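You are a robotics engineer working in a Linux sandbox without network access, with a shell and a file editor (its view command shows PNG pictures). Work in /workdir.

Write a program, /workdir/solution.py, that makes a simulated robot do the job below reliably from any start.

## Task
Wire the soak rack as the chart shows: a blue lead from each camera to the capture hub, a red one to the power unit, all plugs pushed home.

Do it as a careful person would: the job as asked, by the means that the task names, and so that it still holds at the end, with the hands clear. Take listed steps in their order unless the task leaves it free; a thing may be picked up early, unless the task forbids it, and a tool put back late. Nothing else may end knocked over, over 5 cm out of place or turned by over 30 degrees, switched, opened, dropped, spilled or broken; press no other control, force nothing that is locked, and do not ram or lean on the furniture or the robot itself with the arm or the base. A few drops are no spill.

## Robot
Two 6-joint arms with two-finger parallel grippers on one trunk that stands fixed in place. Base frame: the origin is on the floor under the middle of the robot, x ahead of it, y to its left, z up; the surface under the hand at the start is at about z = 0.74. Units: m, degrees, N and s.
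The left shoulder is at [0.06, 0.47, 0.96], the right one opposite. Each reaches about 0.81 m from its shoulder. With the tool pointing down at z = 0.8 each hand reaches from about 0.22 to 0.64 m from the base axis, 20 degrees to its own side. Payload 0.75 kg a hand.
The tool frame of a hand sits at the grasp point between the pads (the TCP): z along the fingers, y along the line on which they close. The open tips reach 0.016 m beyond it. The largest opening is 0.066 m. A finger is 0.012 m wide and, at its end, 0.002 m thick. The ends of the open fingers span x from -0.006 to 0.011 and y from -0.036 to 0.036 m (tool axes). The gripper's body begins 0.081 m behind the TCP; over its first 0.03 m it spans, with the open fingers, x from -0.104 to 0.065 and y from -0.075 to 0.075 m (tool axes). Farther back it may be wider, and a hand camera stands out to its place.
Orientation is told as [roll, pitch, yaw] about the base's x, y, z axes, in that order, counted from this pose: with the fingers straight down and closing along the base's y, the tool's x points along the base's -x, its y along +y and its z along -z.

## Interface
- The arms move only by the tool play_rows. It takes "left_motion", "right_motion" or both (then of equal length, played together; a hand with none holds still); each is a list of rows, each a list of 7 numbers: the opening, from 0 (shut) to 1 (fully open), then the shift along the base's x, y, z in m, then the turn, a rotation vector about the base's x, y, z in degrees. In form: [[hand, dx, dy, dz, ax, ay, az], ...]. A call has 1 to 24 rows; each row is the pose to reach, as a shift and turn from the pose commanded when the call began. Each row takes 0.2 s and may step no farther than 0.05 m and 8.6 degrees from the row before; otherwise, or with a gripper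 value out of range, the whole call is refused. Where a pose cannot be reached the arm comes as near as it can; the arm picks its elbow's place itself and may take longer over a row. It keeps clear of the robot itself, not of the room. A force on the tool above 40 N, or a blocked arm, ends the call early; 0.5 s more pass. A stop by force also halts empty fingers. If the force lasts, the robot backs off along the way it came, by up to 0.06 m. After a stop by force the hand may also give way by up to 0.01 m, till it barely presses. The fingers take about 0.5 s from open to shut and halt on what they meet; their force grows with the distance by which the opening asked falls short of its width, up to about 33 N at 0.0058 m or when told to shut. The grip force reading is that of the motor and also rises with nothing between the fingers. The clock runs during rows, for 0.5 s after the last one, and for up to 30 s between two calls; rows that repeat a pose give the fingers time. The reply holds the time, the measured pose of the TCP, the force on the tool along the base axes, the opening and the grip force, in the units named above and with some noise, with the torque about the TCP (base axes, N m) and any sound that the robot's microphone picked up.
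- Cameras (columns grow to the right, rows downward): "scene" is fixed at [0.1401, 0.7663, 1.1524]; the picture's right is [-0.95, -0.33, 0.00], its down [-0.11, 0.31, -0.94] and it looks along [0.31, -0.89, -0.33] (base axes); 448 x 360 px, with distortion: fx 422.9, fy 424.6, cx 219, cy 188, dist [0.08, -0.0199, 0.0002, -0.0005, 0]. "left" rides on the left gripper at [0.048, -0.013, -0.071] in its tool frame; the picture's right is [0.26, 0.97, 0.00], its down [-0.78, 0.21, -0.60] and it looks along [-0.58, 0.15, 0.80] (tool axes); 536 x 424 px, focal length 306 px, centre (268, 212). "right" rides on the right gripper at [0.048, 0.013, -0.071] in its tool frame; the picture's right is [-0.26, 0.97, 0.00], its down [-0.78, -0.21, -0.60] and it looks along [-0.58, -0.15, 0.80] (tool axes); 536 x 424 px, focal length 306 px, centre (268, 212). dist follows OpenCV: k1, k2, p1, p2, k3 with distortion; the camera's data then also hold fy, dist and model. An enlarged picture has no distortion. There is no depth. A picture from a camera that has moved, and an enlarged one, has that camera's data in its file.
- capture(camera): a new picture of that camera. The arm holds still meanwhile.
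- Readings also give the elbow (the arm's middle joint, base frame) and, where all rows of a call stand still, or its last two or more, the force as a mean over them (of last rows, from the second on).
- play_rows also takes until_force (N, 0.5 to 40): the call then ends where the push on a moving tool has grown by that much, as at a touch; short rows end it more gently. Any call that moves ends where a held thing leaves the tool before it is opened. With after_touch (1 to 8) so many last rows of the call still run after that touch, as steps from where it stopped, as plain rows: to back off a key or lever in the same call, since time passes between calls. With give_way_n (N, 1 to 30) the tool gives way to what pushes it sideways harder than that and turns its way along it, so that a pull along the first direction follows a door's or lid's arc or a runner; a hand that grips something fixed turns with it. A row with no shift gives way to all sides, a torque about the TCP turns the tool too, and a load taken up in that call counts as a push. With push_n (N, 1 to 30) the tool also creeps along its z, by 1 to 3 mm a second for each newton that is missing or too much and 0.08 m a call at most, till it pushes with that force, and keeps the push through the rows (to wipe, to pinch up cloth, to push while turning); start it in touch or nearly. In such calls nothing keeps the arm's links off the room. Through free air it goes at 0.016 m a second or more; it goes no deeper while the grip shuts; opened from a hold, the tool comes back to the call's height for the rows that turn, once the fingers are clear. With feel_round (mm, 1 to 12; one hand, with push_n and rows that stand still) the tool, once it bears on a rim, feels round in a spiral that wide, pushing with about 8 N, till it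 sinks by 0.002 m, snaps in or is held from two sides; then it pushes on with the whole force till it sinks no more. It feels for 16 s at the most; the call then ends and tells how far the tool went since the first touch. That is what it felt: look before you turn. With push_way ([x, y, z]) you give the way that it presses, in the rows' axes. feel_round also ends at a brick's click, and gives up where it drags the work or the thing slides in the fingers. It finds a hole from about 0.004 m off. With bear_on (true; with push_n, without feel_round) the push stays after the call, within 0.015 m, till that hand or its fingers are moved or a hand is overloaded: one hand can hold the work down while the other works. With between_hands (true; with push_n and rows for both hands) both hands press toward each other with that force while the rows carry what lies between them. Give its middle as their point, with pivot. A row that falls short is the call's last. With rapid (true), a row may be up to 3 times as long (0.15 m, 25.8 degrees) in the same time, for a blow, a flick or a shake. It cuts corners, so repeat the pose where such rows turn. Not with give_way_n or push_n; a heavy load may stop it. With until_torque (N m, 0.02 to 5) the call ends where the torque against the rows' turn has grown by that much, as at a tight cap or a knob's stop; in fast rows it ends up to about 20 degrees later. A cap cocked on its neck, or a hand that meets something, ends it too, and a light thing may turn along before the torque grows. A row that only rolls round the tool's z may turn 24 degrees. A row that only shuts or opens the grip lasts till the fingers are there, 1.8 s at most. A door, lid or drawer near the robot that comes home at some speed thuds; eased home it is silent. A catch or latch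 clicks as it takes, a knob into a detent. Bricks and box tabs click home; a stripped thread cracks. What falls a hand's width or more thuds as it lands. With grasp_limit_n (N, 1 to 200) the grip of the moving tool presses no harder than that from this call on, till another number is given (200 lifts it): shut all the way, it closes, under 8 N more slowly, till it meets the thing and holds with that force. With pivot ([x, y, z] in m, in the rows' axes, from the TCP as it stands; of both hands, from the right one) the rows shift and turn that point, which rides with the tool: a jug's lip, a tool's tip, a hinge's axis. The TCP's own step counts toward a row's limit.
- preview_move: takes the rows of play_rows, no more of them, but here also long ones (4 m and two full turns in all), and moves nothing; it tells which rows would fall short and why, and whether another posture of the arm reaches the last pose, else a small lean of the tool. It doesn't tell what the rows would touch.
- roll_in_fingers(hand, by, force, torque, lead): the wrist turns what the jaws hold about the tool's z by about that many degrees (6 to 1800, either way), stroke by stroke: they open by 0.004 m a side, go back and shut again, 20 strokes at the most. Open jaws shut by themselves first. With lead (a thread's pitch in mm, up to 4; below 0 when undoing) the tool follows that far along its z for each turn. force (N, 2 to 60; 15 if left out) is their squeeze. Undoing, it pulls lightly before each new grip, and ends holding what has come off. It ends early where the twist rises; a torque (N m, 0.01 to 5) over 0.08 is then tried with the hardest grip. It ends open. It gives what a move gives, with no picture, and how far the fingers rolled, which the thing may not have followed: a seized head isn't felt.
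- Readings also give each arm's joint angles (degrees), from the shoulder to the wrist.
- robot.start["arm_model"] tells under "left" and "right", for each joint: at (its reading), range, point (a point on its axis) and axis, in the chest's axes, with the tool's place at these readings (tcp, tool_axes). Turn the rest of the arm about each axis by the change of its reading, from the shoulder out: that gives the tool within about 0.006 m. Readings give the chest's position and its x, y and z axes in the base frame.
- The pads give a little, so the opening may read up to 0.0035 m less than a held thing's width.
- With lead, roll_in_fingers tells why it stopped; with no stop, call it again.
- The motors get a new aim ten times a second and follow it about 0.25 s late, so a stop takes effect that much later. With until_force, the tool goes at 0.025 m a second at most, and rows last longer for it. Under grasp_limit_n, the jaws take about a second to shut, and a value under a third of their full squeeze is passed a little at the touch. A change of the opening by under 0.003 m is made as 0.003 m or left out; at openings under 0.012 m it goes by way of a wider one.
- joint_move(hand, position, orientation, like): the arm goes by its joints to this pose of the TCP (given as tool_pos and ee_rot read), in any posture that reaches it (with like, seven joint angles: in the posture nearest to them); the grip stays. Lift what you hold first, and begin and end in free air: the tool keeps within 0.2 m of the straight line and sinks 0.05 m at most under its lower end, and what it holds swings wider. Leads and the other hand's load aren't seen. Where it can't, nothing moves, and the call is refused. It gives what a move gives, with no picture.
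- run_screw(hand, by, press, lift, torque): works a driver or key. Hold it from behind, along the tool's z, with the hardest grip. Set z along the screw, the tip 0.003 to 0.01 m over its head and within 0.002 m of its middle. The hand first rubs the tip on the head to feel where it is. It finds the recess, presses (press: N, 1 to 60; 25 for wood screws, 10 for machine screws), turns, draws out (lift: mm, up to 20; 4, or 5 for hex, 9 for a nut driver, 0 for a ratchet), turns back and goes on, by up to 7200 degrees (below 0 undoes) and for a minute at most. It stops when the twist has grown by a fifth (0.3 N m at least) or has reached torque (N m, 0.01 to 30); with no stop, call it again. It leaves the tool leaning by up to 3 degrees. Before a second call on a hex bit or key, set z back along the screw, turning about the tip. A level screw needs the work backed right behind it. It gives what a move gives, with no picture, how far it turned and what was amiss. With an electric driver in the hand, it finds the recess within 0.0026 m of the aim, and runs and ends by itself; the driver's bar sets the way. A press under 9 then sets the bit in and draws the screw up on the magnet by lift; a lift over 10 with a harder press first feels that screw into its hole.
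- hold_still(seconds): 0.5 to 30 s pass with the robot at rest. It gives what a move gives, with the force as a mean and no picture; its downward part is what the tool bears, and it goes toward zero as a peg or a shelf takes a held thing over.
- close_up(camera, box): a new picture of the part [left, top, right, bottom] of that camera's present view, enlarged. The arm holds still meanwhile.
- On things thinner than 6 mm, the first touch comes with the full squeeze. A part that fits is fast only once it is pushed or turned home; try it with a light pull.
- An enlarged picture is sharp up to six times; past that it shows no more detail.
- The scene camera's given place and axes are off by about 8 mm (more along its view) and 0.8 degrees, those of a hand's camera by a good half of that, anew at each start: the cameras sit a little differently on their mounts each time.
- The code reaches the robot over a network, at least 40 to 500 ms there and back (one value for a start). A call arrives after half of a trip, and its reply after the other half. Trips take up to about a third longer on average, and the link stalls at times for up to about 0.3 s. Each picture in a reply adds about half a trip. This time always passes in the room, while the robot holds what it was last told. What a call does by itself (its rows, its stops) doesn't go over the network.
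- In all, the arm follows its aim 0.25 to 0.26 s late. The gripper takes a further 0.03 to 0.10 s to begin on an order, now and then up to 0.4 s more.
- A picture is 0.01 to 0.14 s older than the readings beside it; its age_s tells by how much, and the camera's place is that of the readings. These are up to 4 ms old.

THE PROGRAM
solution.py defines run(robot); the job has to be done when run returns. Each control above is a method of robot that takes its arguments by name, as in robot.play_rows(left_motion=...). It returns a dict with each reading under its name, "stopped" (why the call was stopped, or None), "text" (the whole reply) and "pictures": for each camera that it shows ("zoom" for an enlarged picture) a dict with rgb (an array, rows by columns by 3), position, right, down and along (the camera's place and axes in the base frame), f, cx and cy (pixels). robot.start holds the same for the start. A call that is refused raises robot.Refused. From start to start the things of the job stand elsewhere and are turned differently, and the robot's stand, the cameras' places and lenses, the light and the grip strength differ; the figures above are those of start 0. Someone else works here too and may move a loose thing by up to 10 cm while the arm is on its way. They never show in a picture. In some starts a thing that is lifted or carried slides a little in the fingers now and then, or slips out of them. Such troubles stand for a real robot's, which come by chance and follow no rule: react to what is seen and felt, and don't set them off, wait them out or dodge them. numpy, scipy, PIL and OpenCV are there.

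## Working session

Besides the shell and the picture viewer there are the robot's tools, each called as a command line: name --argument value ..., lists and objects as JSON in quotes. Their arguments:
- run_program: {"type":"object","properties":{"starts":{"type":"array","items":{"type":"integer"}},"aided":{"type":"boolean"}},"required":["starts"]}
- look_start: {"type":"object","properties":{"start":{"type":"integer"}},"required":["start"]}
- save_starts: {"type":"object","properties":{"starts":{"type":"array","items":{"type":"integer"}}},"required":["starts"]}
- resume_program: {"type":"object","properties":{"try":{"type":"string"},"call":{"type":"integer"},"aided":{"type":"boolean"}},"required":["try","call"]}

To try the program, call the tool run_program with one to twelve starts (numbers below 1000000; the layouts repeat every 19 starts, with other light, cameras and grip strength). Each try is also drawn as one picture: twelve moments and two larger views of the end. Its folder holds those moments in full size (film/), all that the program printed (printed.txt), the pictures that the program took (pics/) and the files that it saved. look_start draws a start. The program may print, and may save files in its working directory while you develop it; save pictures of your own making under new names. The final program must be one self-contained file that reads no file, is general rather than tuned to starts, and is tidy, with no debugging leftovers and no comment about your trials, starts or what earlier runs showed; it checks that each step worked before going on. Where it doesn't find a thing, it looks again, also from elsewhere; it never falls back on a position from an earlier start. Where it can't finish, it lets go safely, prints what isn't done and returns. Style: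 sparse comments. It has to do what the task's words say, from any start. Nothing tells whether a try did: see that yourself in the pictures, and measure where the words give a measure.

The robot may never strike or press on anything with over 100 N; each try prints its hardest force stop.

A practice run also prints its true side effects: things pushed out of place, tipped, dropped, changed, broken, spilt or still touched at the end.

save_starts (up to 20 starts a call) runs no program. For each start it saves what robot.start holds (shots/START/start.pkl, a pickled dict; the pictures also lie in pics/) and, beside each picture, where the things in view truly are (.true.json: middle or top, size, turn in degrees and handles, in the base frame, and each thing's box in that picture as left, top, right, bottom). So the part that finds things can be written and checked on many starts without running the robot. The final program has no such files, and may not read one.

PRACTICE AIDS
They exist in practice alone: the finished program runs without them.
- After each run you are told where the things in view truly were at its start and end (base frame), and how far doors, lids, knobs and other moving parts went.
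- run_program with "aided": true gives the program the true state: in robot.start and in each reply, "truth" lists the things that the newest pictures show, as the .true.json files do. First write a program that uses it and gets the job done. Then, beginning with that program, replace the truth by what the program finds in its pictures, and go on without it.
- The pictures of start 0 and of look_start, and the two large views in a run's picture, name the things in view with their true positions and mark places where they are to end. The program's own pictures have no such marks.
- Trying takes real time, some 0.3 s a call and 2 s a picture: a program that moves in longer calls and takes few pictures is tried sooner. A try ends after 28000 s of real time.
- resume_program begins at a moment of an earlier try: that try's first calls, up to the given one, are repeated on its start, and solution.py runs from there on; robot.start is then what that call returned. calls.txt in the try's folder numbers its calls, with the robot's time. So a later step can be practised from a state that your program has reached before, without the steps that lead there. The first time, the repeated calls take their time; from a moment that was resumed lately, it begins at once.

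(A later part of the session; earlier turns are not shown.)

View /workdir/v/a.png

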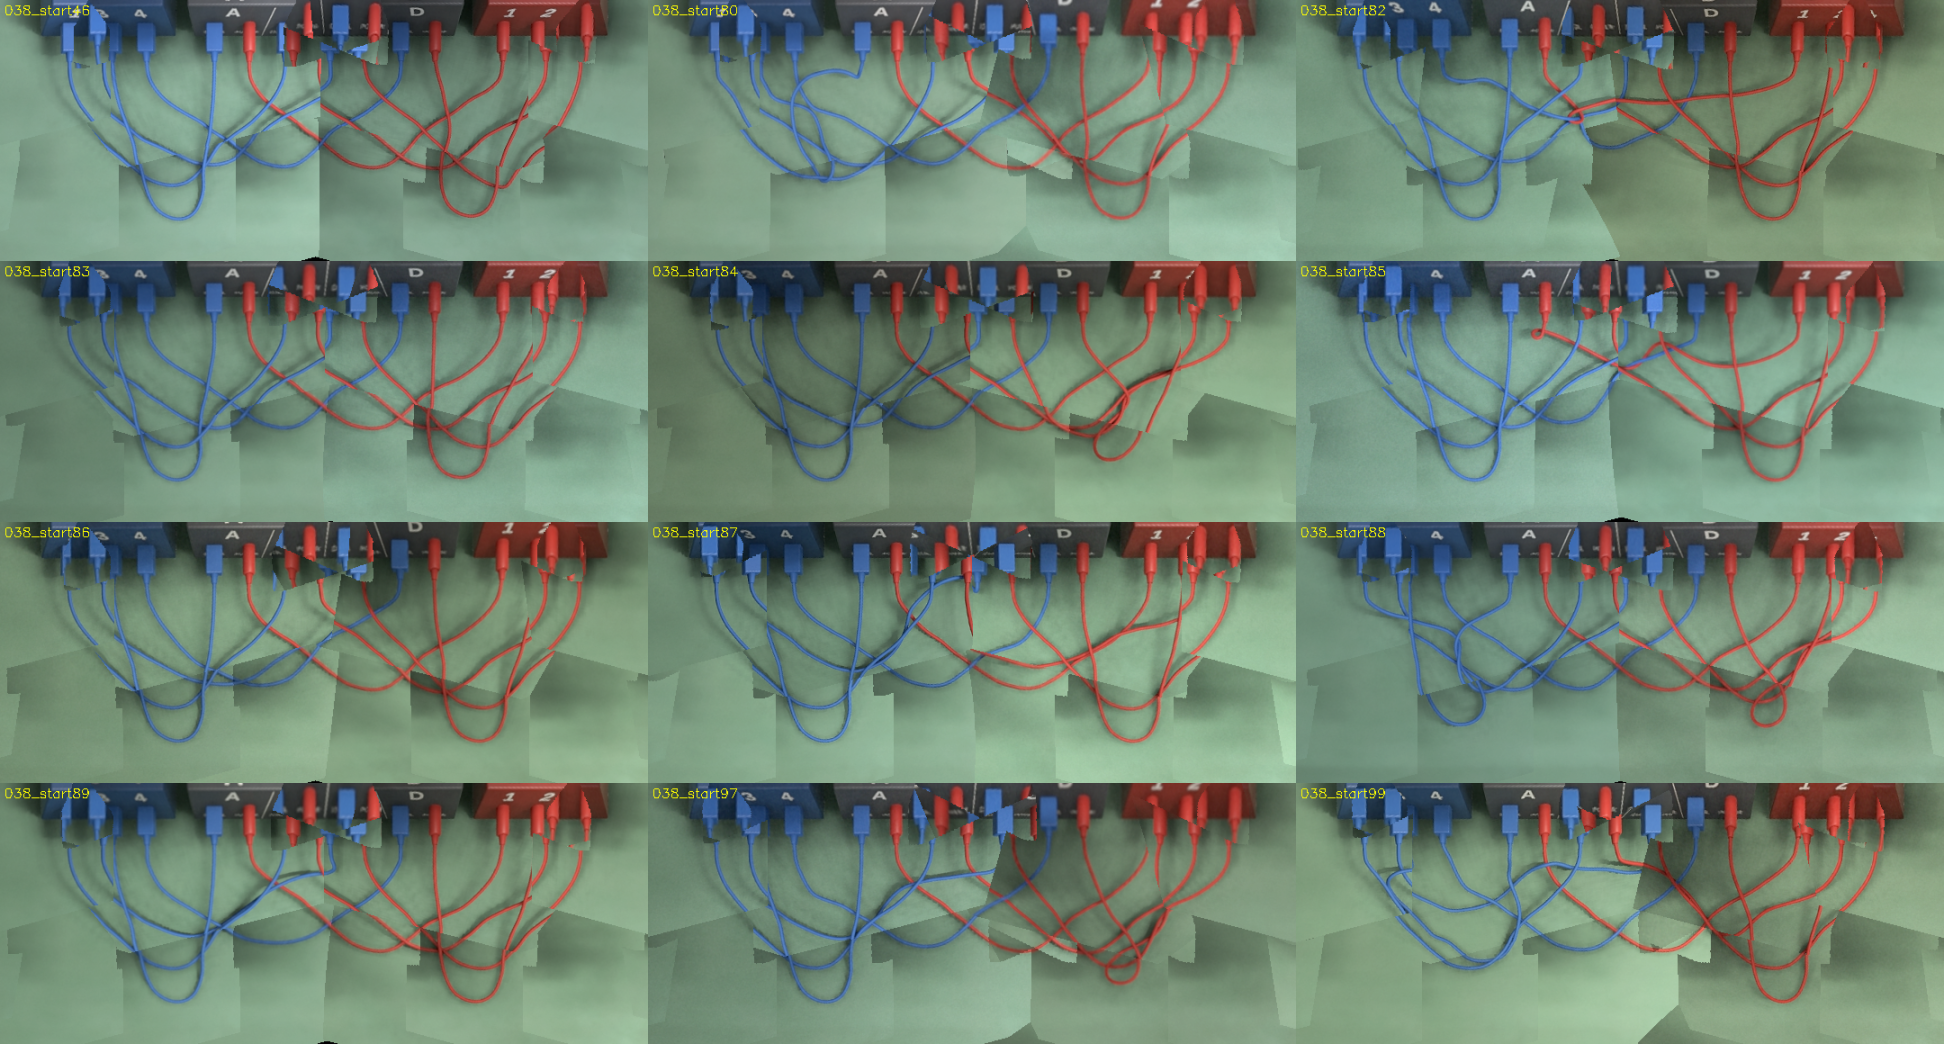

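```bash
cd /workdir; cat src/p7_job.py
```

```text
# The job

SEARCH_PLACES = ((0.38, 0.15, 0.93), (0.43, 0.20, 0.89), (0.40, 0.12, 0.89), (0.43, 0.28, 0.90),
                 (0.32, 0.22, 0.93), (0.42, 0.08, 0.93), (0.30, 0.10, 0.93))
CALIBRATION_POSES = (((-0.13, 0.12, 0.13), -15, -35, 0), ((-0.10, 0.15, 0.10), -20, 0, 20),
                     ((-0.11, 0.20, 0.12), -10, -10, -25), ((-0.10, 0.22, 0.10), -5, 35, 0))
SURVEY_PLACES = ((-0.09, 0.36), (-0.20, 0.42), (-0.22, 0.30), (-0.22, 0.17), (-0.22, 0.04), (-0.09, 0.13))
CARRY_Z, HIGH_Z = 0.065, 0.14
TAUT = 0.28
# Aims at a socket, in mm outward and up: a pushing hand drifts toward the robot's middle.
AIMS = ((0.7, 0.3), (0.7, 0.3), (1.8, 0.3), (0.7, 1.5), (-0.5, 0.3), (0.7, -0.9), (2.0, 1.5), (-1.6, 0.3))
# Steps of a push in N, each with the share of the joints' friction that is added to it.
PUSHES = ((3, 1), (6.5, 1), (10, 0.7), (14, 0.4), (17, 0.2), (20, 0), (23, 0))


class Job:
    def __init__(self, robot):
        self.arms = [Arm(robot, side) for side in ("left", "right")]
        self.busy = None
        self.plugs = []
        self.carried = None
        self.views = []
        self.mirages = []  # places where cables only look like a plug

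    def park(self, arm):
        arm.grip = 1.0
        place = apply(arm.model.base(), [0.32, 0.42 * arm.sign, 0.98])
        arm.go(shifted(arm.T, z=max(0, 0.11 - arm.T[2, 3])), tool(place))

    def call_on(self, arm):
        if self.busy not in (None, arm):
            self.park(self.busy)
        self.busy = arm

    def nearest(self, T):
        return min(self.arms, key=lambda arm: arm.model.stretch(tool(middle(T))))

    # Looking

    def calibrate(self, arm):
        self.call_on(arm)
        for x, y, z in SEARCH_PLACES:
            arm.go(tool([x, y * arm.sign, z]))
            picture = arm.robot.capture(camera=arm.side)["pictures"][arm.side]
            if arm.model.find_bench(picture, arm.q):
                break
        else:
            raise Failed("the rack was not found")
        arm.look()
        for place, pitch, yaw, roll in CALIBRATION_POSES:
            goal = tool(np.multiply(place, [1, arm.sign, 1]), pitch, yaw * arm.sign, roll * arm.sign)
            if arm.ease(goal) > 2:
                arm.go(goal)
                arm.look()
        if len(arm.model.sightings) < 3:
            raise Failed("the labels on the rack were not made out")

    def read_wiring(self):
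        """The hub's and the power unit's port for each camera."""
        columns = {}
        for (pitch, y), arm in itertools.product(((-32, 0.10), (-40, 0.16)), self.arms[::-1]):
            for yaw in (15, 3, 27):
                goal = tool([-0.13, y * arm.sign, 0.22], pitch, -yaw * arm.sign)
                if arm.ease(goal) > 2:
                    self.call_on(arm)
                    arm.go(goal)
                    for column, reading in read_chart(arm.look()).items():
                        columns[column] = max(reading, columns.get(column, reading))
                if len(columns) == 3 and min(columns.values())[0] > 0.86:
                    log('chart', columns)  #D
                    return {colour: dict(zip(columns["camera"][1], map(int, columns[colour][1])))
                            for colour in SIZES}
        raise Failed("the chart could not be read")

    def overlook(self, arm, point, distance, yaw=0):
        """A picture of a point from as steeply above as the arm can manage."""
        for turn, pitch in itertools.product((np.clip(yaw, -40, 40), -25 * arm.sign), range(6, -45, -6)):
            goal = tool(point, pitch, turn) @ pose(None, [0, 0, -distance])
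            if arm.ease(goal) > 5:
                self.call_on(arm)
                arm.grip = 1.0
                arm.go(shifted(arm.T, z=max(0, min(0.09, goal[2, 3]) - arm.T[2, 3])), goal)
                self.views = self.views[-30:] + [arm.look()]
                return self.views[-1]
        return None

    def survey(self, aside=0.0):
        views = []
        for arm in sorted(self.arms, key=lambda arm: arm is not self.busy):
            for x, y in SURVEY_PLACES:
                views.append(self.overlook(arm, [x + aside / 2, (y + aside) * arm.sign, 0], 0.19))
                if views[-1]: keep('survey', views[-1])  #D
        return [view for view in views if view]

    def finds(self, views, colour):
        hulls = [plug.hull() for plug in self.plugs if plug.in_socket]
        return distinct([(T, share) for view in views for T, share in find_plugs(view, colour, hulls)
                         if share > 0.88 or all(norm(middle(T) - place) > 0.015 for place in self.mirages)])

    def find_leads(self):
        views = []
        for aside in (0.0, 0.04, -0.04, 0.02, -0.02):
            views += self.survey(aside)
            found = {colour: self.finds(views, colour) for colour in SIZES}
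            log('found', {c: np.array([f[1] for f in found[c]]) for c in found})  #D
            if any(len(finds) > 8 and finds[8][1] > 0.85 for finds in found.values()):
                views = []  # a plug has been moved between two pictures
            elif all(len(finds) >= 8 and finds[7][1] > 0.7 for finds in found.values()):
                break
        if min(map(len, found.values())) < 8:
            raise Failed("not all the plugs were found")
        return {colour: pair_up([Plug(colour, T) for T, _ in finds[:8]])
                for colour, finds in found.items()}

    def track(self, views, reach=0.02):
        """Follows the loose plugs as far as reach in the views; returns the poses found for them."""
        found = {}
        for colour in SIZES:
            loose = [plug for plug in self.plugs if plug.colour == colour and not plug.in_socket]
            finds = self.finds(views, colour)
            if not loose or not finds:
                continue
            ways = np.array([[norm(middle(T) - middle(plug.T)) for T, _ in finds] for plug in loose])
            allowed = ways < np.where(ways.min(0) < 0.008, 0.008, reach)
            costs = np.sqrt(ways + 0.002) + [0.6 * (1 - share) for _, share in finds]
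            if len({frozenset((loose[i], loose[i].mate)) for i, j in zip(*linear_sum_assignment(np.where(allowed, costs, 0.9))) if allowed[i, j] and ways[i, j] > 0.02}) > 1: log('  AMBIG', colour, 'pic', len(OUT))  #D
            for i, j in zip(*linear_sum_assignment(np.where(allowed, costs, 0.9))):
                if allowed[i, j]:
                    found[loose[i]], share = finds[j]
                    if ways[i, j] > 0.015: log('  moved', loose[i].name, fmt(loose[i].T), fmt(finds[j][0]), round(finds[j][1], 2))  #D
                    if share > 0.85 or ways[i, j] > 0.015:
                        loose[i].T = found[loose[i]]
        return found

    def look_closely(self, arm, plug):
        """Finds a loose plug near where it was; returns a close view of it, if it is there."""
        lookers = sorted(self.arms, key=lambda other: other is not arm)
        yaw = np.clip(heading(plug.T), -40, 40) * (1, -1, 0)[plug.misses % 3]
        if not any(self.overlook(looker, middle(plug.T), 0.10, yaw) for looker in lookers):
            return None
        keep('over', self.views[-1])  #D
        seen = self.track(self.views[-1:]).get(plug)
        close = self.busy.zoom(middle(plug.T), 2.5)
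        guesses = [plug.T] if seen is None or seen is plug.T else [seen, plug.T]
        T, share = max((refit(close, plug.colour, T) for T in (*guesses, turned_round(guesses[0]))),
                       key=lambda fit: fit[1])
        others = [other for other in self.plugs if other is not plug]
        leaning, fit = seek_leaning(close, plug.colour, others) if share < 0.7 else (T, share)
        if share < 0.7: log('  leaning', fmt(leaning), round(fit, 2), round(share, 2))  #D
        if fit > 0.75 and norm(middle(leaning) - middle(plug.T)) < 0.03:
            T, share = leaning, fit
        keep('close', close, colour=plug.colour, T=T); log('  close', fmt(T), round(share, 2), seen is not None)  #D
        taken = any(norm(middle(other.T) - middle(T)) < min(0.009, norm(middle(plug.T) - middle(T)))
                    for other in others)
        if share > (0.7 if seen is None and not plug.in_socket else 0.55) and not taken:
            plug.T, plug.misses = T, 0
            return close
        plug.misses += 1
        if share < 0.45 and fit < 0.55:
            self.mirages.append(middle(plug.T))
        if plug.in_socket:
            plug.T = lying(plug.colour, -0.035, plug.T[1, 3], 0)
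        return None

    def inspect(self, arm, plug):
        """Finds a loose plug afresh, wherever it has got to; returns a close view of it."""
        close = self.look_closely(arm, plug)
        for aside in (0.0, 0.04):
            views = [] if close else self.survey(aside)
            for _ in range(4):
                if not close and plug in self.track(views, 0.4):
                    close = self.look_closely(arm, plug)
        if not close:
            self.mirages = []
            raise Failed("it was not found")
        return close

    def is_home(self, arm, plug):
        """Looks whether a plug sits straight and right home in its socket."""
        view = arm.zoom(middle(plug.socket), 2.5)
        guesses = [plug.socket @ pose(euler(0, 0, yaw), [-out, 0, 0]) for out, yaw in
                   ((0, 0), (0.001, 6), (0.001, -6), (0.002, 12), (0.002, -12), (0.004, 0), (0.008, 0))]
        T, share = best_fit(view, plug.colour, guesses, [0.004, 0.001, 0.0003, 0.03, 0.01, 0.05], view.fingers)
        keep('home', view, colour=plug.colour, T=T); log('  home', fmt(inverse(plug.socket) @ T), round(share, 2))  #D
        if share > 0.45:
            plug.T = T
        gap, askew = (0.001, 4) if plug.presses else (0.0003, 2.5)
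        return share > 0.45 and T[0, 3] > -gap and abs(heading(T)) < askew

    # Handling

    def check_grip(self, arm, plug, by_neck=False):
        width, slack = (0.0065, 0.0035) if by_neck else (SIZES[plug.colour][0], 0.0015)
        if abs(arm.reading("opening") + 0.0013 - width) > slack:
            raise Failed(f"the fingers closed to {1000 * arm.reading('opening'):.0f} mm")

    def grasp(self, plug, hold, along, opening, room):
        """Closes the fingers on a plug; returns the tool's pose there and the plug's pose in it."""
        arm = hold.arm
        log('  grip', round(along * 1e3), round(opening * 1e3), round(room * 1e3, 1))  #D
        self.call_on(arm)
        grasp = hold.pose(plug.T, along)
        arm.grip = opening / FULL_OPENING
        arm.go(shifted(grasp, z=0.08), shifted(grasp, z=0.028))
        arm.look()
        view = arm.zoom(middle(plug.T))
        T, share = refit(view, plug.colour, plug.T)
        keep('hover', view, colour=plug.colour, T=T); log('  hover', fmt(inverse(plug.T) @ T), round(share, 2))  #D
        if share < 0.5 and (in_sight(view, plug) or not hold.by_neck):
            raise Failed("it is no longer where it was")
        T = plug.T = plug.T if share < 0.5 else T
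        if abs(plug.roll) > ON_EDGE + 10 and not hold.by_neck:
            raise Failed("it stands on its edge")
        grasp = hold.pose(T, along)
        if room < 0 and not hold.by_neck:  # a fingertip has to stay above a cable
            grasp = shifted(grasp, z=np.clip(0.006 - apply(grasp, FINGERTIP)[2], 0, 0.0025))
        arm.go(shifted(grasp, z=0.014), pace=0.008)
        arm.settle(shifted(grasp, z=0.014), 0.0015, 2)
        arm.go(grasp, pace=0.005)
        arm.settle(grasp, 0.001, 2)
        log('  at', mm(twist(grasp, arm.T)), hold.roll(T))  #D
        if arm.T[2, 3] > grasp[2, 3] + 0.0035:
            raise Failed("the fingers came down on something")
        held = hold.held(plug)
        held[:3, 3] = (inverse(arm.T) @ T)[:3, 3] * [1, 0, 1]
        self.carried = plug, held
        arm.set_opening(0)
        arm.slacken()
        log('  closed', arm.reading('opening'))  #D
        self.check_grip(arm, plug, hold.by_neck)
        return grasp, held

    def pick(self, plug, hold, close):
        """Takes a plug and draws it back from under any cable; returns its pose in the hand."""
        arm = hold.arm
        along, opening, room = choose_grip(close, plug, hold.by_neck)
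        plug.fumbles += 1
        grasp, held = self.grasp(plug, hold, along, opening, room)
        clear = shifted(grasp, z=0 if plug.in_socket else 0.007)
        for draw in (0.03, 0.015, 0) if room < 0.008 or plug.T[0, 3] > -0.05 else (0,):
            back = moved(clear, -draw * plug.T[:3, 0] * [1, 1, 0])
            path = [clear, back, shifted(back, z=0.021)]
            if min(map(arm.ease, path[1:])) > 0:
                break
        arm.go(*path, pace=0.012)
        if room < 0.003 and not hold.by_neck and any(other.seated for other in self.plugs):
            held = self.measure(arm, plug, held, 0.65)  # a finished cable may be caught with it
        plug.fumbles = 0
        if hold.by_neck: keep('neck', arm.look(), colour=plug.colour, T=arm.T @ held)  #D
        return held

    def carry(self, arm, plug, held, goal, height):
        """Crosses to a pose as high up as is asked and as the cable allows, to keep it off the others."""
        path = []
        for T in between(arm.T, goal, np.linspace(0, 1, 5)):
            rear = apply(T @ held, [-BODY, 0, 0])
            level = height
            if plug.mate.seated:
                chord = norm((rear - apply(plug.mate.socket, [-BODY, 0, 0]))[:2])
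                level = min(height, max(CARRY_Z, SOCKET_Z + np.sqrt(max(0, TAUT ** 2 - chord ** 2))))
            rises = np.linspace(max(0, level - rear[2]), 0, 5)
            path.append(shifted(T, z=next((z for z in rises if arm.ease(shifted(T, z=z)) > 0), 0)))
        arm.go(*path, goal, pace=0.02)

    def measure(self, arm, plug, held, enough=0.55):
        """Finds how a plug sits in the fingers."""
        self.check_grip(arm, plug)
        hand = arm.look().tool
        view = arm.zoom(middle(hand @ held))
        guesses = [varied(hand @ held, x, z, 0, pitch) for x, z, pitch in
                   itertools.product((0, -0.005, 0.005), (0, -0.003, 0.003), (0, 12, -12, 24, -24))]
        T, share = best_fit(view, plug.colour, guesses, [0.003, 0.001, 0.003, 0.02, 0.15, 0.015],
                            view.fingers[:1])
        keep('held', view, colour=plug.colour, T=T); log('  held', fmt(inverse(hand @ held) @ T), round(share, 2), 'labels', arm.view.labels, 'play', np.degrees(arm.model.play), 'tip in plug', apply(inverse(T) @ hand, FINGERTIP) * 1e3)  #D
        if share < enough:
            raise Failed("it could not be made out in the fingers")
        self.carried = plug, inverse(hand) @ T
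        return self.carried[1]

    def line_up(self, arm, plug, held):
        """Brings a plug in front of its socket; returns its pose in the hand and the tool's seat."""
        seat = best_seat(arm, plug, held)[1]
        for _ in range(4):
            arm.go(shifted(seat, x=-METAL - 0.022), pace=0.012)
            arm.lean([1, 0, 0])
            arm.go(shifted(seat, x=-METAL - 0.016), pace=0.004, steady=True)
            held = self.measure(arm, plug, held)
            ease, seat = best_seat(arm, plug, held)
            if ease < 1 or apply(seat, FINGERTIP)[0] > -0.007:
                raise Failed("it sits badly in the fingers")
            error = twist(seat, arm.T)
            log('  lined', mm(error), round(ease))  #D
            if norm(error[1:3]) < 0.004 and norm(error[3:]) < 0.06:
                break
        return held, seat

    def insert(self, arm, plug, held):
        above = shifted(best_seat(arm, plug, held)[1], z=CARRY_Z - SOCKET_Z)
        self.carry(arm, plug, held, shifted(above, x=-0.05), HIGH_Z if plug.mate.seated else 0.085)
        arm.go(shifted(above, x=-0.036), pace=0.02)
        for outward, up in AIMS:
            self.check_grip(arm, plug)
            held, seat = self.line_up(arm, plug, held)
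            mouth = shifted(seat, -METAL, arm.sign * outward / 1000, up / 1000)
            for depth in (-0.011, -0.007, -0.004, -0.0015, 0.001, 0.003):
                arm.go(shifted(mouth, x=depth), pace=0.003, steady=True)
                log('    step', (apply(arm.T @ held, [METAL, 0, 0]) - apply(mouth @ held, [METAL, 0, 0])) * 1e3, arm.reading('ft_force'))  #D
            if self.push_home(arm, held, mouth):
                return
        raise Failed("it did not go into its socket")

    def push_home(self, arm, held, mouth, pushes=PUSHES):
        def tip():
            return apply(arm.T @ held, [METAL, 0, 0]) - apply(mouth @ held, [METAL, 0, 0])

        def push(force, lean):
            """The harder the push, the less is spent on friction, which counts toward the force limit."""
            goal = moved(mouth, tip() + [0.0025, 0, 0])
            arm.way = way * lean
            arm.press(goal, force, apply(goal @ held, [METAL, 0, 0]))
            log('    push', force, tip() * 1e3, mm(twist(goal, arm.T))[3:], arm.reading('ft_force'), arm.snapped)  #D
            return norm(arm.reading("ft_force"))

        arm.snapped, way = False, arm.way
        with contextlib.suppress(Failed):  # at the robot's force limit the plug is home or on the rim
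            for force, lean in pushes:
                felt = push(force, lean)
                if arm.snapped or felt > 36 or force >= 10 and tip()[0] < 0.004 or tip()[0] > METAL + 0.004:
                    break
            if arm.snapped and felt < 26:  # the catch takes a little before the end
                push(10, 0.4)
        depth = tip()[0]
        arm.trim = np.zeros(6)
        arm.slacken()
        log('    slack', tip() * 1e3)  #D
        return depth > METAL - (0.003 if arm.snapped else 0.0005)

    def press_in(self, plug, hold, close):
        """Pushes a plug right home that a tug on its cable has left askew."""
        _, held = self.grasp(plug, hold, *choose_grip(close, plug, False))
        hold.arm.lean([1, 0, 0])
        caught = plug.T[0, 3] > -0.0015
        self.push_home(hold.arm, held, shifted(plug.socket @ inverse(held), x=-METAL),
                       PUSHES[:4] if caught else PUSHES)

    def let_go(self, arm, plug):
        arm.set_opening(max(arm.reading("opening"), SIZES[plug.colour][0]) + 0.008)
        self.carried = None
        start = arm.T
        arm.go(start @ pose(None, [0, 0, -0.025]), pace=0.008)
        arm.grip = 0.7
        arm.go(start @ pose(None, [0, 0, -0.06]), pace=0.015)

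    def put_down(self, arm, plug, held, T, height=CARRY_Z):
        goal = resting_pose(arm, plug, held, T)
        if goal is None:
            raise Failed("it cannot be laid there")
        self.carry(arm, plug, held, shifted(goal, z=0.015), height)
        arm.go(goal, pace=0.005)
        arm.settle(goal, 0.0015, 2)
        plug.T = T
        self.let_go(arm, plug)

    def advance(self, plug):
        """Plugs a plug in, or else lays it where it can be taken better."""
        hold = plan_direct(self.arms, plug, plug.T)
        close = self.inspect(hold.arm if hold else self.nearest(plug.T), plug)
        cramped = not plug.in_socket and needs_neck(close, plug)
        hold = not cramped and plan_direct(self.arms, plug, plug.T)
        log('  plan', hold and (hold.arm.side, hold.pitch))  #D
        if hold and (plug.in_socket or not hold.fouls(plug.T, self.plugs)):
            plug.presses += plug.in_socket
            if plug.in_socket and plug.presses % 2:
                self.press_in(plug, hold, close)
            else:
                self.insert(hold.arm, plug, self.pick(plug, hold, close))
            self.let_go(hold.arm, plug)
            plug.T = plug.socket
            hold.arm.look()
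            plug.seated = self.is_home(hold.arm, plug)
            if not plug.seated:
                raise Failed("it is not right home")
            return
        hold, T = plan_relay(self.arms, plug, self.plugs, clutter_map(self.views, plug), cramped)
        self.overlook(hold.arm, middle(T), 0.15)
        hold, T = plan_relay(self.arms, plug, self.plugs, clutter_map(self.views, plug), cramped)
        log('  relay', hold.arm.side, *hold[1:], fmt(T))  #D
        self.put_down(hold.arm, plug, self.pick(plug, hold, close), T, HIGH_Z if plug.mate.seated else CARRY_Z)

    def shift(self, plug, T):
        """Moves a loose plug to another pose on the table."""
        arms = sorted(self.arms, key=lambda arm: arm is not self.busy)
        hold = plan_shift(arms, plug, T)
        close = self.inspect(hold.arm if hold else self.nearest(plug.T), plug)
        if norm(middle(plug.T) - middle(T)) > 0.012 or abs(heading(plug.T)) > 20:
            hold = plan_shift(arms, plug, T, needs_neck(close, plug))
            if not hold:
                raise Failed("it lies out of reach")
            log('  hold', hold.arm.side, *hold[1:])  #D
            self.put_down(hold.arm, plug, self.pick(plug, hold, close), T, 0.035)

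    def tidy(self, leads):
        """Draws the loose leads back side by side, so that no finished cable will lie on a plug."""
        done = []
        while True:
            lead, moves = plan_tidying(leads, done)
            if not lead:
                self.track(self.survey(), 0.4)
                lead, moves = plan_tidying(leads, done)
            if not lead:
                return
            done.append(lead)
            for plug, T in moves:
                log('== tidy', plug.name, fmt(plug.T), fmt(T), 't', self.busy.reply['time'], 'pic', len(OUT))  #D
                self.attempt(self.shift, plug, T)
            view = self.overlook(self.busy, [ROW_X + 0.02, lane_of(lead), 0], 0.15)
            if view: keep('after', view)  #D
            self.track([view] if view else [])

    def lay_aside(self, arm, plug, held):
        """Lays a held plug on a free place."""
        x, _, z = middle(arm.T @ held)
        back = shifted(arm.T, x=min(0, -0.075 - x))
        arm.go(back, shifted(back, z=max(0, CARRY_Z - z)), pace=0.012)
        plug.T = arm.T @ held
        places = free_places(self.arms, plug, clutter_map(self.views + [arm.look()], plug))
        below = lying(plug.colour, *middle(plug.T)[:2], heading(plug.T))
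        for T in itertools.chain(itertools.islice(places, 40), [below]):
            if resting_pose(arm, plug, held, T) is not None:
                return self.put_down(arm, plug, held, T)
        arm.go(grounded(plug, held, arm.T), pace=0.008)
        plug.T = below
        self.let_go(arm, plug)

    def recover(self):
        """Lays down whatever is held and lifts the hand clear."""
        arm = self.busy
        for _ in range(3):
            try:
                if self.carried:
                    plug, held = self.carried
                    T = arm.T @ held
                    if T[2, 3] > 0.014 and arm.reading("opening") > 0.002:
                        self.lay_aside(arm, plug, held)
                    else:
                        plug.T = lying(plug.colour, *middle(T)[:2], heading(T))
                        self.let_go(arm, plug)
                arm.go(shifted(arm.T, x=-0.005, z=max(0, 0.09 - arm.T[2, 3])), pace=0.015)
                return
            except Failed as trouble:
                print("While letting go:", trouble)
        self.carried = None
        with contextlib.suppress(Failed):
            arm.set_opening(0.03)
        if arm.T[2, 3] > CARRY_Z:
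            arm.anchor(arm.rest)

    def attempt(self, step, plug, *more):
        try:
            step(plug, *more)
        except Failed as trouble:
            print(f"Trouble with the {plug.name}: {trouble}")
            log('  FAILED', trouble)  #D
            self.recover()
            count_failure()  #D

    def wire(self):
        """Works through the plugs in their order; one that pops out comes first again."""
        tries = dict.fromkeys(self.plugs, 6)
        while plug := next((plug for plug in tries if tries[plug] and not plug.seated), None):
            tries[plug] -= 1
            log('==', plug.name, fmt(plug.T), 't', self.busy.reply['time'], 'pic', len(OUT))  #D
            self.attempt(self.advance, plug)
            if any(arm.popped for arm in self.arms):
                self.review()

    def review(self):
        """Looks at every plug that has been pushed home."""
        for arm in self.arms:
            arm.popped = False
        for plug in sorted(self.plugs, key=lambda plug: plug.socket[1, 3] * self.busy.sign, reverse=True):
            arm = self.nearest(plug.socket)
            if plug.seated and self.overlook(arm, middle(plug.socket), 0.08):
                plug.seated = self.is_home(arm, plug)

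    def do(self):
        for arm in self.arms:
            self.park(arm)
        for arm in self.arms:
            self.calibrate(arm)
        wiring = self.read_wiring()
        leads = self.find_leads()
        both = leads["blue"] + leads["red"]
        self.plugs = [plug for lead in both for plug in lead]
        keep('mark', self.views[-1])  #D
        self.tidy(both)
        keep('mark', self.views[-1])  #D
        for colour in SIZES:
            assign(leads[colour], colour, wiring[colour])
        self.plugs = work_order(both, self.busy.model.base()[1, 3])
        for p in self.plugs: log(p.name, fmt(p.T), round(p.socket[1, 3], 3))  #D
        for _ in range(3):
            self.wire()
            self.review()
            if all(plug.seated for plug in self.plugs):
                break


def run(robot):
    job = Job(robot)
    try:
        job.do()
    except (Failed, robot.Refused) as trouble:
        print("Stopping:", trouble)
        job.recover()
    except Enough: print('enough')  #D
    finally: dump()  #D
    with contextlib.suppress(Failed): keep('mark', job.views[-1]); job.survey()  #D
    dump()  #D
    for arm in job.arms:
        with contextlib.suppress(Failed):
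            job.park(arm)
    left = [plug.name for plug in job.plugs if not plug.seated] if job.plugs else ["all the wiring"]
    print("Not done: " + ", ".join(left) if left else "All the plugs are home.")
```

```bash
cd /workdir; cat src/p1_geometry.py src/p2_bench.py src/p3_model.py
```

```text
"""Wires the soak rack as its chart shows.

All planning is done in the bench frame: origin on the table under the middle of the rack's
face, x into the rack, y to the left, z up. Each arm calibrates itself to that frame on the
labels printed on the boxes, and keeps doing so with every picture that it takes.
"""
import base64
import contextlib
import functools
import itertools
import zlib
from typing import NamedTuple

import cv2
import numpy as np
from scipy.optimize import linear_sum_assignment


# Geometry

def rot(vector):
    return cv2.Rodrigues(np.asarray(vector, float))[0]


def rotvec(matrix):
    return cv2.Rodrigues(np.ascontiguousarray(matrix[:3, :3]))[0].ravel()


def pose(turn=None, place=(0, 0, 0)):
    out = np.eye(4)
    if turn is not None:
        out[:3, :3] = turn
    out[:3, 3] = place
    return out


def euler(roll, pitch, yaw):
    r, p, y = np.radians([roll, pitch, yaw])
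    return rot([0, 0, y]) @ rot([0, p, 0]) @ rot([r, 0, 0])


def angles(R):
    """Roll, pitch and yaw."""
    return np.degrees(np.arctan2([R[2, 1], -R[2, 0], R[1, 0]], [R[2, 2], np.hypot(*R[:2, 0]), R[0, 0]]))


def inverse(T):
    return pose(T[:3, :3].T, -T[:3, :3].T @ T[:3, 3])


def apply(T, points):
    return np.asarray(points, float) @ T[:3, :3].T + T[:3, 3]


def twist(goal, now):
    """Shift and turn that take one pose to another."""
    return np.r_[goal[:3, 3] - now[:3, 3], rotvec(goal[:3, :3] @ now[:3, :3].T)]


def moved(T, step):
    turn = rot(step[3:]) @ T[:3, :3] if len(step) > 3 else T[:3, :3]
    return pose(turn, T[:3, 3] + step[:3])


def heading(T):
    return angles(T)[2]


def wrap(degrees):
    return (degrees + 180) % 360 - 180


norm = np.linalg.norm
DOWN = np.diag([-1.0, 1, -1])


def tint(rgb, colour):
    """Positive on things of that colour, near zero on grey ones, negative on the mat."""
    own, green = rgb[..., 2 if colour == "blue" else 0], rgb[..., 1]
    return (own - green) / (own + green + 6)


class View:
    """A picture with the pose of its camera."""

    def __init__(self, picture, T):
        self.rgb = picture["rgb"]
        self.f = picture["f"]
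        self.centre = np.array([picture["cx"], picture["cy"]]) - 0.5
        self.size = np.array(self.rgb.shape[1::-1])
        self.smooth = cv2.GaussianBlur(self.rgb.astype(np.float32), (0, 0), 0.7)
        self.T = T

    def local(self, points):
        return (np.asarray(points, float) - self.T[:3, 3]) @ self.T[:3, :3]

    def project(self, points):
        c = self.local(points)
        return c[..., :2] / np.maximum(c[..., 2:], 1e-3) * self.f + self.centre

    def slopes(self, points):
        """Change of the points' pixels as the points move."""
        c = self.local(points)
        d = np.zeros((len(c), 2, 3))
        d[:, 0, 0] = d[:, 1, 1] = 1
        d[:, :, 2] = -c[:, :2] / c[:, 2:]
        return (self.f / c[:, 2])[:, None, None] * d @ self.T[:3, :3].T

    def flatten(self, image, origin, across, down, size):
        """The image as it lies on a plane, whose pixel steps are across and down."""
        K = np.array([[self.f, 0, self.centre[0]], [0, self.f, self.centre[1]], [0, 0, 1]])
        H = K @ self.T[:3, :3].T @ np.c_[across, down, np.asarray(origin) - self.T[:3, 3]]
        return cv2.warpPerspective(image, H, size, flags=cv2.INTER_LINEAR | cv2.WARP_INVERSE_MAP)


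def camera_pose(picture):
    axes = np.c_[picture["right"], picture["down"], picture["along"]]
    return pose(rot(rotvec(axes)), picture["position"])


def sample(image, pixels):
    pixels = np.asarray(pixels, np.float32)
    return cv2.remap(image, pixels[..., 0], pixels[..., 1], cv2.INTER_LINEAR,
                     borderMode=cv2.BORDER_REPLICATE)


# The bench and its labels

SOCKET_Z = 0.0323
BOX_TOP = SOCKET_Z + 0.0344
BOX_Y = {"blue": 0.240, "red": -0.240}
PORT_PITCH = 0.034
BAY_PITCH = 0.070
CAMERAS = "ABCD"
BOXES = np.array([[[0, -0.32, 0], [0.09, 0.32, BOX_TOP]], [[0.015, -0.135, 0], [0.09, 0.135, 0.112]]])

GLYPH_HEIGHT = 32
GLYPH_WIDTHS = {"1": 22, "2": 22, "3": 22, "4": 25, "A": 31, "B": 29, "C": 30, "D": 29,
                "DATA": 114, "POWER": 163, "CAPTURE": 210, "HUB": 94, "UNIT": 92}
GLYPH_BITS = (
    "eNqNlj3O3DYQhkegEbkwzAsESx/hA9JsESyv5HRbCCKDFClzBPsmUZ3mu0CAsEsZIhUNMJy8Q1Jeaf/gBR7sH8n5"
    "e2dEtZAZgfZkjEBkTmAGE+AHLwcI/z9j9OS0H9h4xdaP7LwGhgtZzuQ+JXImUTFpyDapZPKYTDHRMgfjeAHeWIZP"
    "Bf4lMkMgSzQsox8izk3GY6NX2XlVnB9KJnJ5XGxqmDSGStbByrmOvxRXuGKzyya5NEYbifQCPJEFztPAnhTQwPyD"
    "KF498Qgrox+T9iaO3sILhz1M+o9HOSJCBiq6v5PquZH/WNKLj4yPiBIpQeDyEQnAx0/E2RAHi8WGMkA6iCMohhz/"
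    "LsWBm/UIVJDT+qWdq7jZqfYUP3ld8vWcrCvIZUAuw+w4FugAuawgnzgquIQ8tpyaWN2BcVSfg2Z4D3OIL9ugs9TM"
    "ERVobUbtrJAa5pr+/0nWyh7Zixpks0A0i4IeVFReLYMfPHzKj2ItYrzbqnq5ZS4N+Ab/RF+wY5PN2Jrgf9StTovE"
    "hWKQxPkjkiy5uIf4vTI9QOISIPBioWsTRrGV9MbeIPZcaRnZv74DB4AjlCwAWDgiVOhC9umuK8cnBHkgtwDqyOcE"
    "yqmu0U1G0D7HekYN0oIRDOUIf89E7wHdY+pIHTo3OZme7FsRG/uYWGIqtVdc1dQmJksuoC8g9xlgziAmgF7ZxeR6"
    "TEONqfchlZ6/95hM6Z6/85jnPERKD5g6swJjJPdbxOmhI+0p4wSR3JSOmuJbnyx62ydRJ5lv0EQWbUwN0Ys93/bH"
    "Tkuu68hG9MhGt6rpqMqD1PLVhapfYZG6CQFkyV0grjpqmqp1MJd6oBY4V2wEW/dgFRxysVPPSrUGw3qO4q4l1d+t"
    "nFPkf6xbWk1Da8jY/Dpepexl02+847+Sx3CaVDidN0zy27hsOWxov6nGmfzpY9PD4aZUzH9udH1Bc5LaT3fIlURJ"
    "ZXxnYZkVBzdyrLOQf8VY+qUYHgo0MiMjJ0jpHelYp1Sfn1UbZjtDF3U9Q+uMSRvyRRNXs1NhdiqZnUljfo6LCjI/"
    "N6G+odZ/h1Yn3eqkeg+iqGo3V9Brufed9F/Y959pjzlfxSD9q7Z6Gkrr832+P8CHdX7wbU/maUiYE53hlrnjkHv3"
    "Kv3YetIAjZ4c4U7t/v6avoH5wTyrM0J8erL33HV87Pr90PQkz6sAIkjbmbnJy6lzfcey/XdZI4+2lfqsArHjLfPN"
    "2Hlp9utd7oYfvpRZ5lmnzredrkXL5aJltWr5tQiGfwa+6hnLDkOuWtr3kv1L/Cz37M+4s6Fnd8x7ao/vufTwNPiq"
    "+7fQ8JHefe8e2Km8/l3aFfDb+KjDm23deaNPW+t2d1ZJnZd7dW61rnc112v6DCe6+MlrsZk7qSM6Ci/Ht3RnbhX3"
    "BJl/Z9zxVqYHSF0wm0HE/S83vcndD+h6n17vf6Nvc4EXvhNzy5Paxu2u4l+/8/r83+xPndhzWvv6Qbxfr36d7Prk"
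    "sfWZvGAURTybcrvimDoYQvuhrdxqdHtWi+PGbu73z3szq9h/P9/cdeZ+AbmGh1rTa52t9sWGh5OU+zn/AwV3U0Q=")


def load_stencils():
    bits = np.unpackbits(np.frombuffer(zlib.decompress(base64.b64decode(GLYPH_BITS)), np.uint8))
    sheet = bits.reshape(-1, GLYPH_HEIGHT).T
    cuts = np.cumsum(list(GLYPH_WIDTHS.values()))[:-1]
    shapes = dict(zip(GLYPH_WIDTHS, np.split(sheet, cuts, axis=1)))
    shapes["slot"] = np.pad(np.zeros((26, 61)), 3, constant_values=1)
    shapes["jack"] = np.abs(np.hypot(*(np.mgrid[:32, :32] - 15.5)) - 14.4) < 1.6
    return {name: np.pad(shape.astype(np.float32), 7) for name, shape in shapes.items()}


def port_y(colour, number):
    return BOX_Y[colour] + (2.5 - number) * PORT_PITCH


def bay_y(camera, colour=None):
    side = {"blue": 0.5, "red": -0.5, None: 0}[colour]
    return (1.5 - CAMERAS.index(camera)) * BAY_PITCH + side * PORT_PITCH


def list_labels():
    """Each label's stencil name, its centre, and its steps for one stencil pixel."""
    labels = []

    def front(name, y, above, height):
        e = height / GLYPH_HEIGHT
        labels.append((name, *np.array([[0, y, SOCKET_Z + above], [0, -e, 0], [0, 0, -e]])))

    def top(name, y, x, height):
        e = height / GLYPH_HEIGHT
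        labels.append((name, *np.array([[x, y, BOX_TOP], [0, -e, 0], [-e, 0, 0]])))

    for colour, shape, height in (("blue", "slot", 0.0071), ("red", "jack", 0.0079)):
        for number, aside in zip(range(1, 5), (-0.0002, 0.0002, 0.0002, 0.0001)):
            y = port_y(colour, number)
            front(str(number), y + aside, 0.0211, 0.0134)
            top(str(number), y + aside, 0.0143, 0.0163)
            front(shape, y, 0, height)
        for camera in CAMERAS:
            front(shape, bay_y(camera, colour), 0, height)
    for camera in CAMERAS:
        front(camera, bay_y(camera), 0.0231, 0.0133)
        top(camera, bay_y(camera), 0.0124, 0.0163)
        front("DATA", bay_y(camera, "blue"), -0.01685, 0.0059)
        front("POWER", bay_y(camera, "red"), -0.01685, 0.0046)
    top("CAPTURE", BOX_Y["blue"] + 0.0190, 0.0504, 0.0113)
    top("HUB", BOX_Y["blue"] - 0.0396, 0.0504, 0.0113)
    top("POWER", BOX_Y["red"] + 0.0230, 0.0505, 0.0130)
    top("UNIT", BOX_Y["red"] - 0.0350, 0.0505, 0.0133)
    return labels


STENCILS = load_stencils()
LABELS = list_labels()


def label_scores(view, white, label, reach):
    """How well a label matches at each shift from where it is expected."""
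    name, centre, across, down = label
    stencil = STENCILS[name]
    h, w = stencil.shape
    frame = np.array([[0, 0], [w, 0], [w, h], [0, h]]) - 0.5
    corners = centre + np.outer(frame[:, 0] - (w - 1) / 2, across)
    corners += np.outer(frame[:, 1] - (h - 1) / 2, down)
    if view.local(corners)[:, 2].min() < 0.02:
        return None
    px = view.project(corners)
    lo, hi = np.floor(px.min(0)).astype(int), np.ceil(px.max(0)).astype(int) + 1
    a, b = np.maximum(lo - reach, 0), np.minimum(hi + reach, view.size)
    area = cv2.contourArea(px.astype(np.float32), True)
    if (b - a < hi - lo + 2).any() or area < 7 * norm(np.diff(px[:3], axis=0), axis=1).max():
        return None
    fine = 3 if area < 6000 else 1
    H = cv2.getPerspectiveTransform(frame.astype(np.float32),
                                    ((px - lo + 0.5) * fine - 0.5).astype(np.float32))
    size = tuple(int(v) for v in hi - lo)
    both = cv2.warpPerspective(np.dstack([stencil, np.ones_like(stencil)]), H,
                               (size[0] * fine, size[1] * fine))
    both = cv2.resize(both, size, interpolation=cv2.INTER_AREA)
    scores = cv2.matchTemplate(white[a[1]:b[1], a[0]:b[0]],
                               cv2.GaussianBlur(both[..., 0], (0, 0), 0.7), cv2.TM_CCOEFF_NORMED,
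                               mask=(both[..., 1] > 0.5).astype(np.float32))
    scores[~(np.abs(scores) < 1.001)] = 0
    out = np.zeros((2 * reach + 1,) * 2, np.float32)
    x, y = a - lo + reach
    out[y:y + scores.shape[0], x:x + scores.shape[1]] = scores
    return out


def peak(scores):
    """Place of the best score from the middle, to a fraction of a pixel, and that score."""
    y, x = np.unravel_index(np.argmax(scores), scores.shape)
    n = np.pad(scores, 1)[y:y + 3, x:x + 3].astype(float)
    slope = np.array([n[1, 2] - n[1, 0], n[2, 1] - n[0, 1]]) / 2
    mixed = (n[2, 2] + n[0, 0] - n[0, 2] - n[2, 0]) / 4
    bend = np.array([[n[1, 2] + n[1, 0] - 2 * n[1, 1], mixed],
                     [mixed, n[2, 1] + n[0, 1] - 2 * n[1, 1]]])
    if (n == 0).any() or np.linalg.det(bend) < 1e-9:
        return np.zeros(2), 0
    step = np.clip(np.linalg.solve(bend, slope), -1, 1)
    return np.array([x, y]) - step - (len(scores) - 1) / 2, n[1, 1]


def fit_camera(view, points, pixels, expected, spread):
    """Moves the view's camera to fit; returns the errors and the fit's normal equations."""
    prior = np.linalg.inv(spread)
    for soft in (20, 8, 3, 1.5, 1, 1, 1):
        slopes = view.slopes(points)
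        J = -np.concatenate([slopes, np.cross((points - view.T[:3, 3])[:, None], slopes)], 2)
        error = pixels - view.project(points)
        weight = 1 / (1 + (norm(error, axis=1) / soft) ** 2) / 0.35 ** 2
        info = np.einsum("n,nia,nib->ab", weight, J, J)
        pull = np.einsum("n,nia,ni->a", weight, J, error)
        step = np.linalg.solve(info + prior, pull + prior @ twist(expected, view.T))
        view.T = moved(view.T, step)
    return norm(error, axis=1), info, pull - info @ step


def find_labels(view, spread):
    """Corrects the view's camera pose, known within the covariance spread, on the labels."""
    expected = view.T
    white = cv2.GaussianBlur(view.rgb.min(2).astype(np.float32), (0, 0), 0.5)
    distance = max(0.08, norm(view.T[[0, 2], 3] - [0, SOCKET_Z]))
    doubt = np.sqrt(np.diag(spread))
    reach = int(np.clip(2.5 * view.f * np.hypot(doubt[:3].max() / distance, doubt[3:].max()), 8, 60))
    if reach > 16:
        maps = [(label, label_scores(view, white, label, reach)) for label in LABELS
                if label[0] not in ("slot", "jack")]
        maps = [(label, m) for label, m in maps if m is not None]
        if len(maps) < 3:
            return 0, None, None
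        votes = sum(cv2.dilate(np.clip(m - 0.5, 0, 1) ** 2, np.ones((17, 17))) for _, m in maps)
        y, x = np.unravel_index(np.argmax(cv2.GaussianBlur(votes, (0, 0), 3)), votes.shape)
        window = np.zeros_like(votes)
        window[max(0, y - 12):y + 13, max(0, x - 12):x + 13] = 1
        hits = [(label[1], *peak(m * window)) for label, m in maps]
        hits = [(point, view.project(point) + shift) for point, shift, s in hits if s > 0.68]
        if len(hits) < 3:
            return 0, None, None
        fit_camera(view, *map(np.array, zip(*hits)), expected, spread)
    for near in (min(reach, 12), 4):
        hits = []
        for label in LABELS:
            scores = label_scores(view, white, label, near)
            shift, score = (None, 0) if scores is None else peak(scores)
            if score > (0.66 if label[0] in ("slot", "jack") else 0.8):
                hits.append((label[1], view.project(label[1]) + shift))
        if not hits:
            view.T = expected
            return 0, None, None
        errors, info, pull = fit_camera(view, *map(np.array, zip(*hits)), expected, spread)
    return int((errors < 1.5).sum()), info, pull


# Arm model

JOINTS = [0, 1, 3, 4, 5, 6]
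# Unknowns: joint offsets, camera mount, the bench's pose, sag of the joints, link lengths.
PRIOR = np.r_[0.025, 0.012, 0.012, 0.06, 0.03, 0.06, [0.005] * 3, [0.008] * 3,
              0.04, 0.04, 0.01, 0.004, 0.004, 0.03, 0.002, 0.002, 0.01, 0.002, 0.002]
PLAY = np.radians([0.05, 0.05, 0.07, 0.12, 0.12, 0.12])


def read_pose(reply, side):
    return pose(euler(*reply[f"{side}_ee_rot"]) @ DOWN, reply[f"{side}_tool_pos"])


class Model:
    """Kinematics of one arm, as read and as it truly stands in the bench frame."""

    def __init__(self, start, side):
        data = start["arm_model"][side]
        self.at = np.radians(data["at"])[JOINTS]
        self.limits = np.radians(data["range"])[JOINTS]
        self.axes = np.array(data["axis"])[JOINTS]
        self.axes /= norm(self.axes, axis=1, keepdims=True)
        self.points = np.array(data["point"])[JOINTS] + start["chest position"]
        self.tool = pose(rot(rotvec(np.array(data["tool_axes"]).T)),
                         np.add(data["tcp"], start["chest position"]))
        self.mount = inverse(read_pose(start, side)) @ camera_pose(start["pictures"][side])
        self.bench = np.eye(4)
        self.unknowns = np.zeros(len(PRIOR))
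        self.spread = np.diag(PRIOR ** 2)
        self.play = np.zeros(6)
        self.sightings = []

    def chain(self, q):
        """The tool's pose in the base frame, with the joints' axes and places."""
        R, t = np.eye(3), np.zeros(3)
        axes, points = np.empty((2, 6, 3))
        for k, (axis, point) in enumerate(zip(self.axes, self.points)):
            axes[k], points[k] = R @ axis, R @ point + t
            R = R @ rot(axis * (q[k] - self.at[k]))
            t = points[k] - R @ point
        return pose(R, t) @ self.tool, axes, points

    def read(self, q):
        T, axes, points = self.chain(q)
        return T, np.r_[np.cross(axes, T[:3, 3] - points).T, axes.T]

    def true(self, q):
        """The tool's pose in the bench frame and its Jacobian."""
        T, axes, points, _, _ = self.corrected(q, self.play)
        return T, np.r_[np.cross(axes, T[:3, 3] - points).T, axes.T]

    @staticmethod
    def loads(T, axes, points):
        """Gravity's torque on the shoulder, the elbow and the wrist."""
        masses = np.array([points[2], points[4], T[:3, 3]]) * [[7], [7], [4]]
        arms = np.cumsum(masses[::-1], 0)[::-1] - points[[1, 2, 4]] * [[18], [11], [4]]
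        return arms[:, 0] * axes[[1, 2, 4], 1] - arms[:, 1] * axes[[1, 2, 4], 0]

    def corrected(self, q, play):
        u = self.unknowns
        loads = self.loads(*self.chain(q))
        q = q + u[:6] + play
        q[[1, 2, 4]] += u[18:21] * loads
        T, axes, points = self.chain(q)
        B = self.base()
        points = apply(B, points)
        links = np.array([points[2] - points[1], points[4] - points[2]])
        links /= norm(links, axis=1, keepdims=True)
        return moved(B @ T, u[21:23] @ links), axes @ B[:3, :3].T, points, loads, links

    def base(self):
        return pose(rot(self.unknowns[15:18]), self.unknowns[12:15]) @ self.bench

    def wrist(self, goal):
        return apply(goal @ inverse(self.tool), self.points[4])

    def stretch(self, goal):
        """Distance from the shoulder to the wrist at a pose of the tool."""
        return norm(self.wrist(goal) - apply(self.base(), self.points[1]))

    def lens(self):
        """The camera's pose in the tool frame."""
        return moved(self.mount, self.unknowns[6:12])

    def camera(self, q, play):
        """The camera's pose, and how it moves with the unknowns and with the joints."""
        T, axes, points, loads, links = self.corrected(q, play)
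        C = T @ self.lens()
        J = np.r_[np.cross(axes, C[:3, 3] - points).T, axes.T]
        H = np.zeros((6, len(PRIOR)))
        H[:, :6] = J
        H[:3, 6:9] = H[3:, 9:12] = T[:3, :3]
        H[:, 12:18] = np.eye(6)
        H[:3, 15:18] = np.cross(np.eye(3), C[:3, 3] - self.unknowns[12:15]).T
        H[:, 18:21] = J[:, [1, 2, 4]] * loads
        H[:3, 21:23] = links.T
        return C, H, J

    def solve(self, goal, q, forward):
        """Joint angles near q for a pose, and the distance and angle left over."""
        for _ in range(25):
            T, J = forward(q)
            error = twist(goal, T) * [1, 1, 1, 0.2, 0.2, 0.2]
            J = J * np.array([1, 1, 1, 0.2, 0.2, 0.2])[:, None]
            step = np.linalg.solve(J.T @ J + 1e-5 * np.eye(6), J.T @ error)
            if norm(error) < 2e-5 or np.abs(step).max() < 1e-5:
                break
            q = q + step * min(1, 0.25 / np.abs(step).max())
            q = np.clip(q, *self.limits.T)
        return q, norm(error)

    def view(self, picture, q, learn=True):
        """The picture with its camera placed in the bench frame, and the count of labels seen."""
        q, _ = self.solve(camera_pose(picture) @ inverse(self.mount), q, self.read)
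        C, H, J = self.camera(q, np.zeros(6))
        noise = (J * PLAY ** 2) @ J.T + np.diag([2e-4] * 3 + [5e-4] * 3) ** 2
        view = View(picture, C)
        view.labels, info, pull = find_labels(view, H @ self.spread @ H.T + noise)
        if learn and view.labels >= (1 if len(self.sightings) > 3 else 6):
            soften = np.linalg.inv(np.eye(6) + info @ noise)
            self.sightings.append((q, view.T, soften @ info, soften @ pull))
            self.calibrate()
            C, _, J = self.camera(q, np.zeros(6))
            self.play = PLAY ** 2 * (J.T @ soften @ (info @ twist(view.T, C) + pull))
        elif learn:
            view.T, self.play = C, np.zeros(6)
        return view

    def calibrate(self):
        for _ in range(4 if len(self.sightings) < 8 else 1):
            normal, right = np.diag(PRIOR ** -2), -self.unknowns / PRIOR ** 2
            for q, seen, info, pull in self.sightings:
                C, H, _ = self.camera(q, np.zeros(6))
                error = twist(seen, C)
                weight = 1 / (1 + error @ info @ error / 60) if len(self.sightings) >= 8 else 1
                normal = normal + weight * H.T @ info @ H
                right = right + weight * H.T @ (info @ error + pull)
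            self.spread = np.linalg.inv(normal)
            self.unknowns = self.unknowns + self.spread @ right

    def find_bench(self, picture, q):
        """Searches a picture for the boxes, wherever they stand ahead."""
        best, found = 0, None
        for x, y in itertools.product((0.54, 0.48, 0.60), sorted(np.arange(-4, 5) * 0.05, key=abs)):
            self.bench = pose(None, [-x, -y, -0.74])
            count = self.view(picture, q, learn=False).labels
            if count > best:
                best, found = count, self.bench
            if best >= 16:
                break
        self.bench = found if best >= 8 else np.eye(4)
        return best >= 8
```

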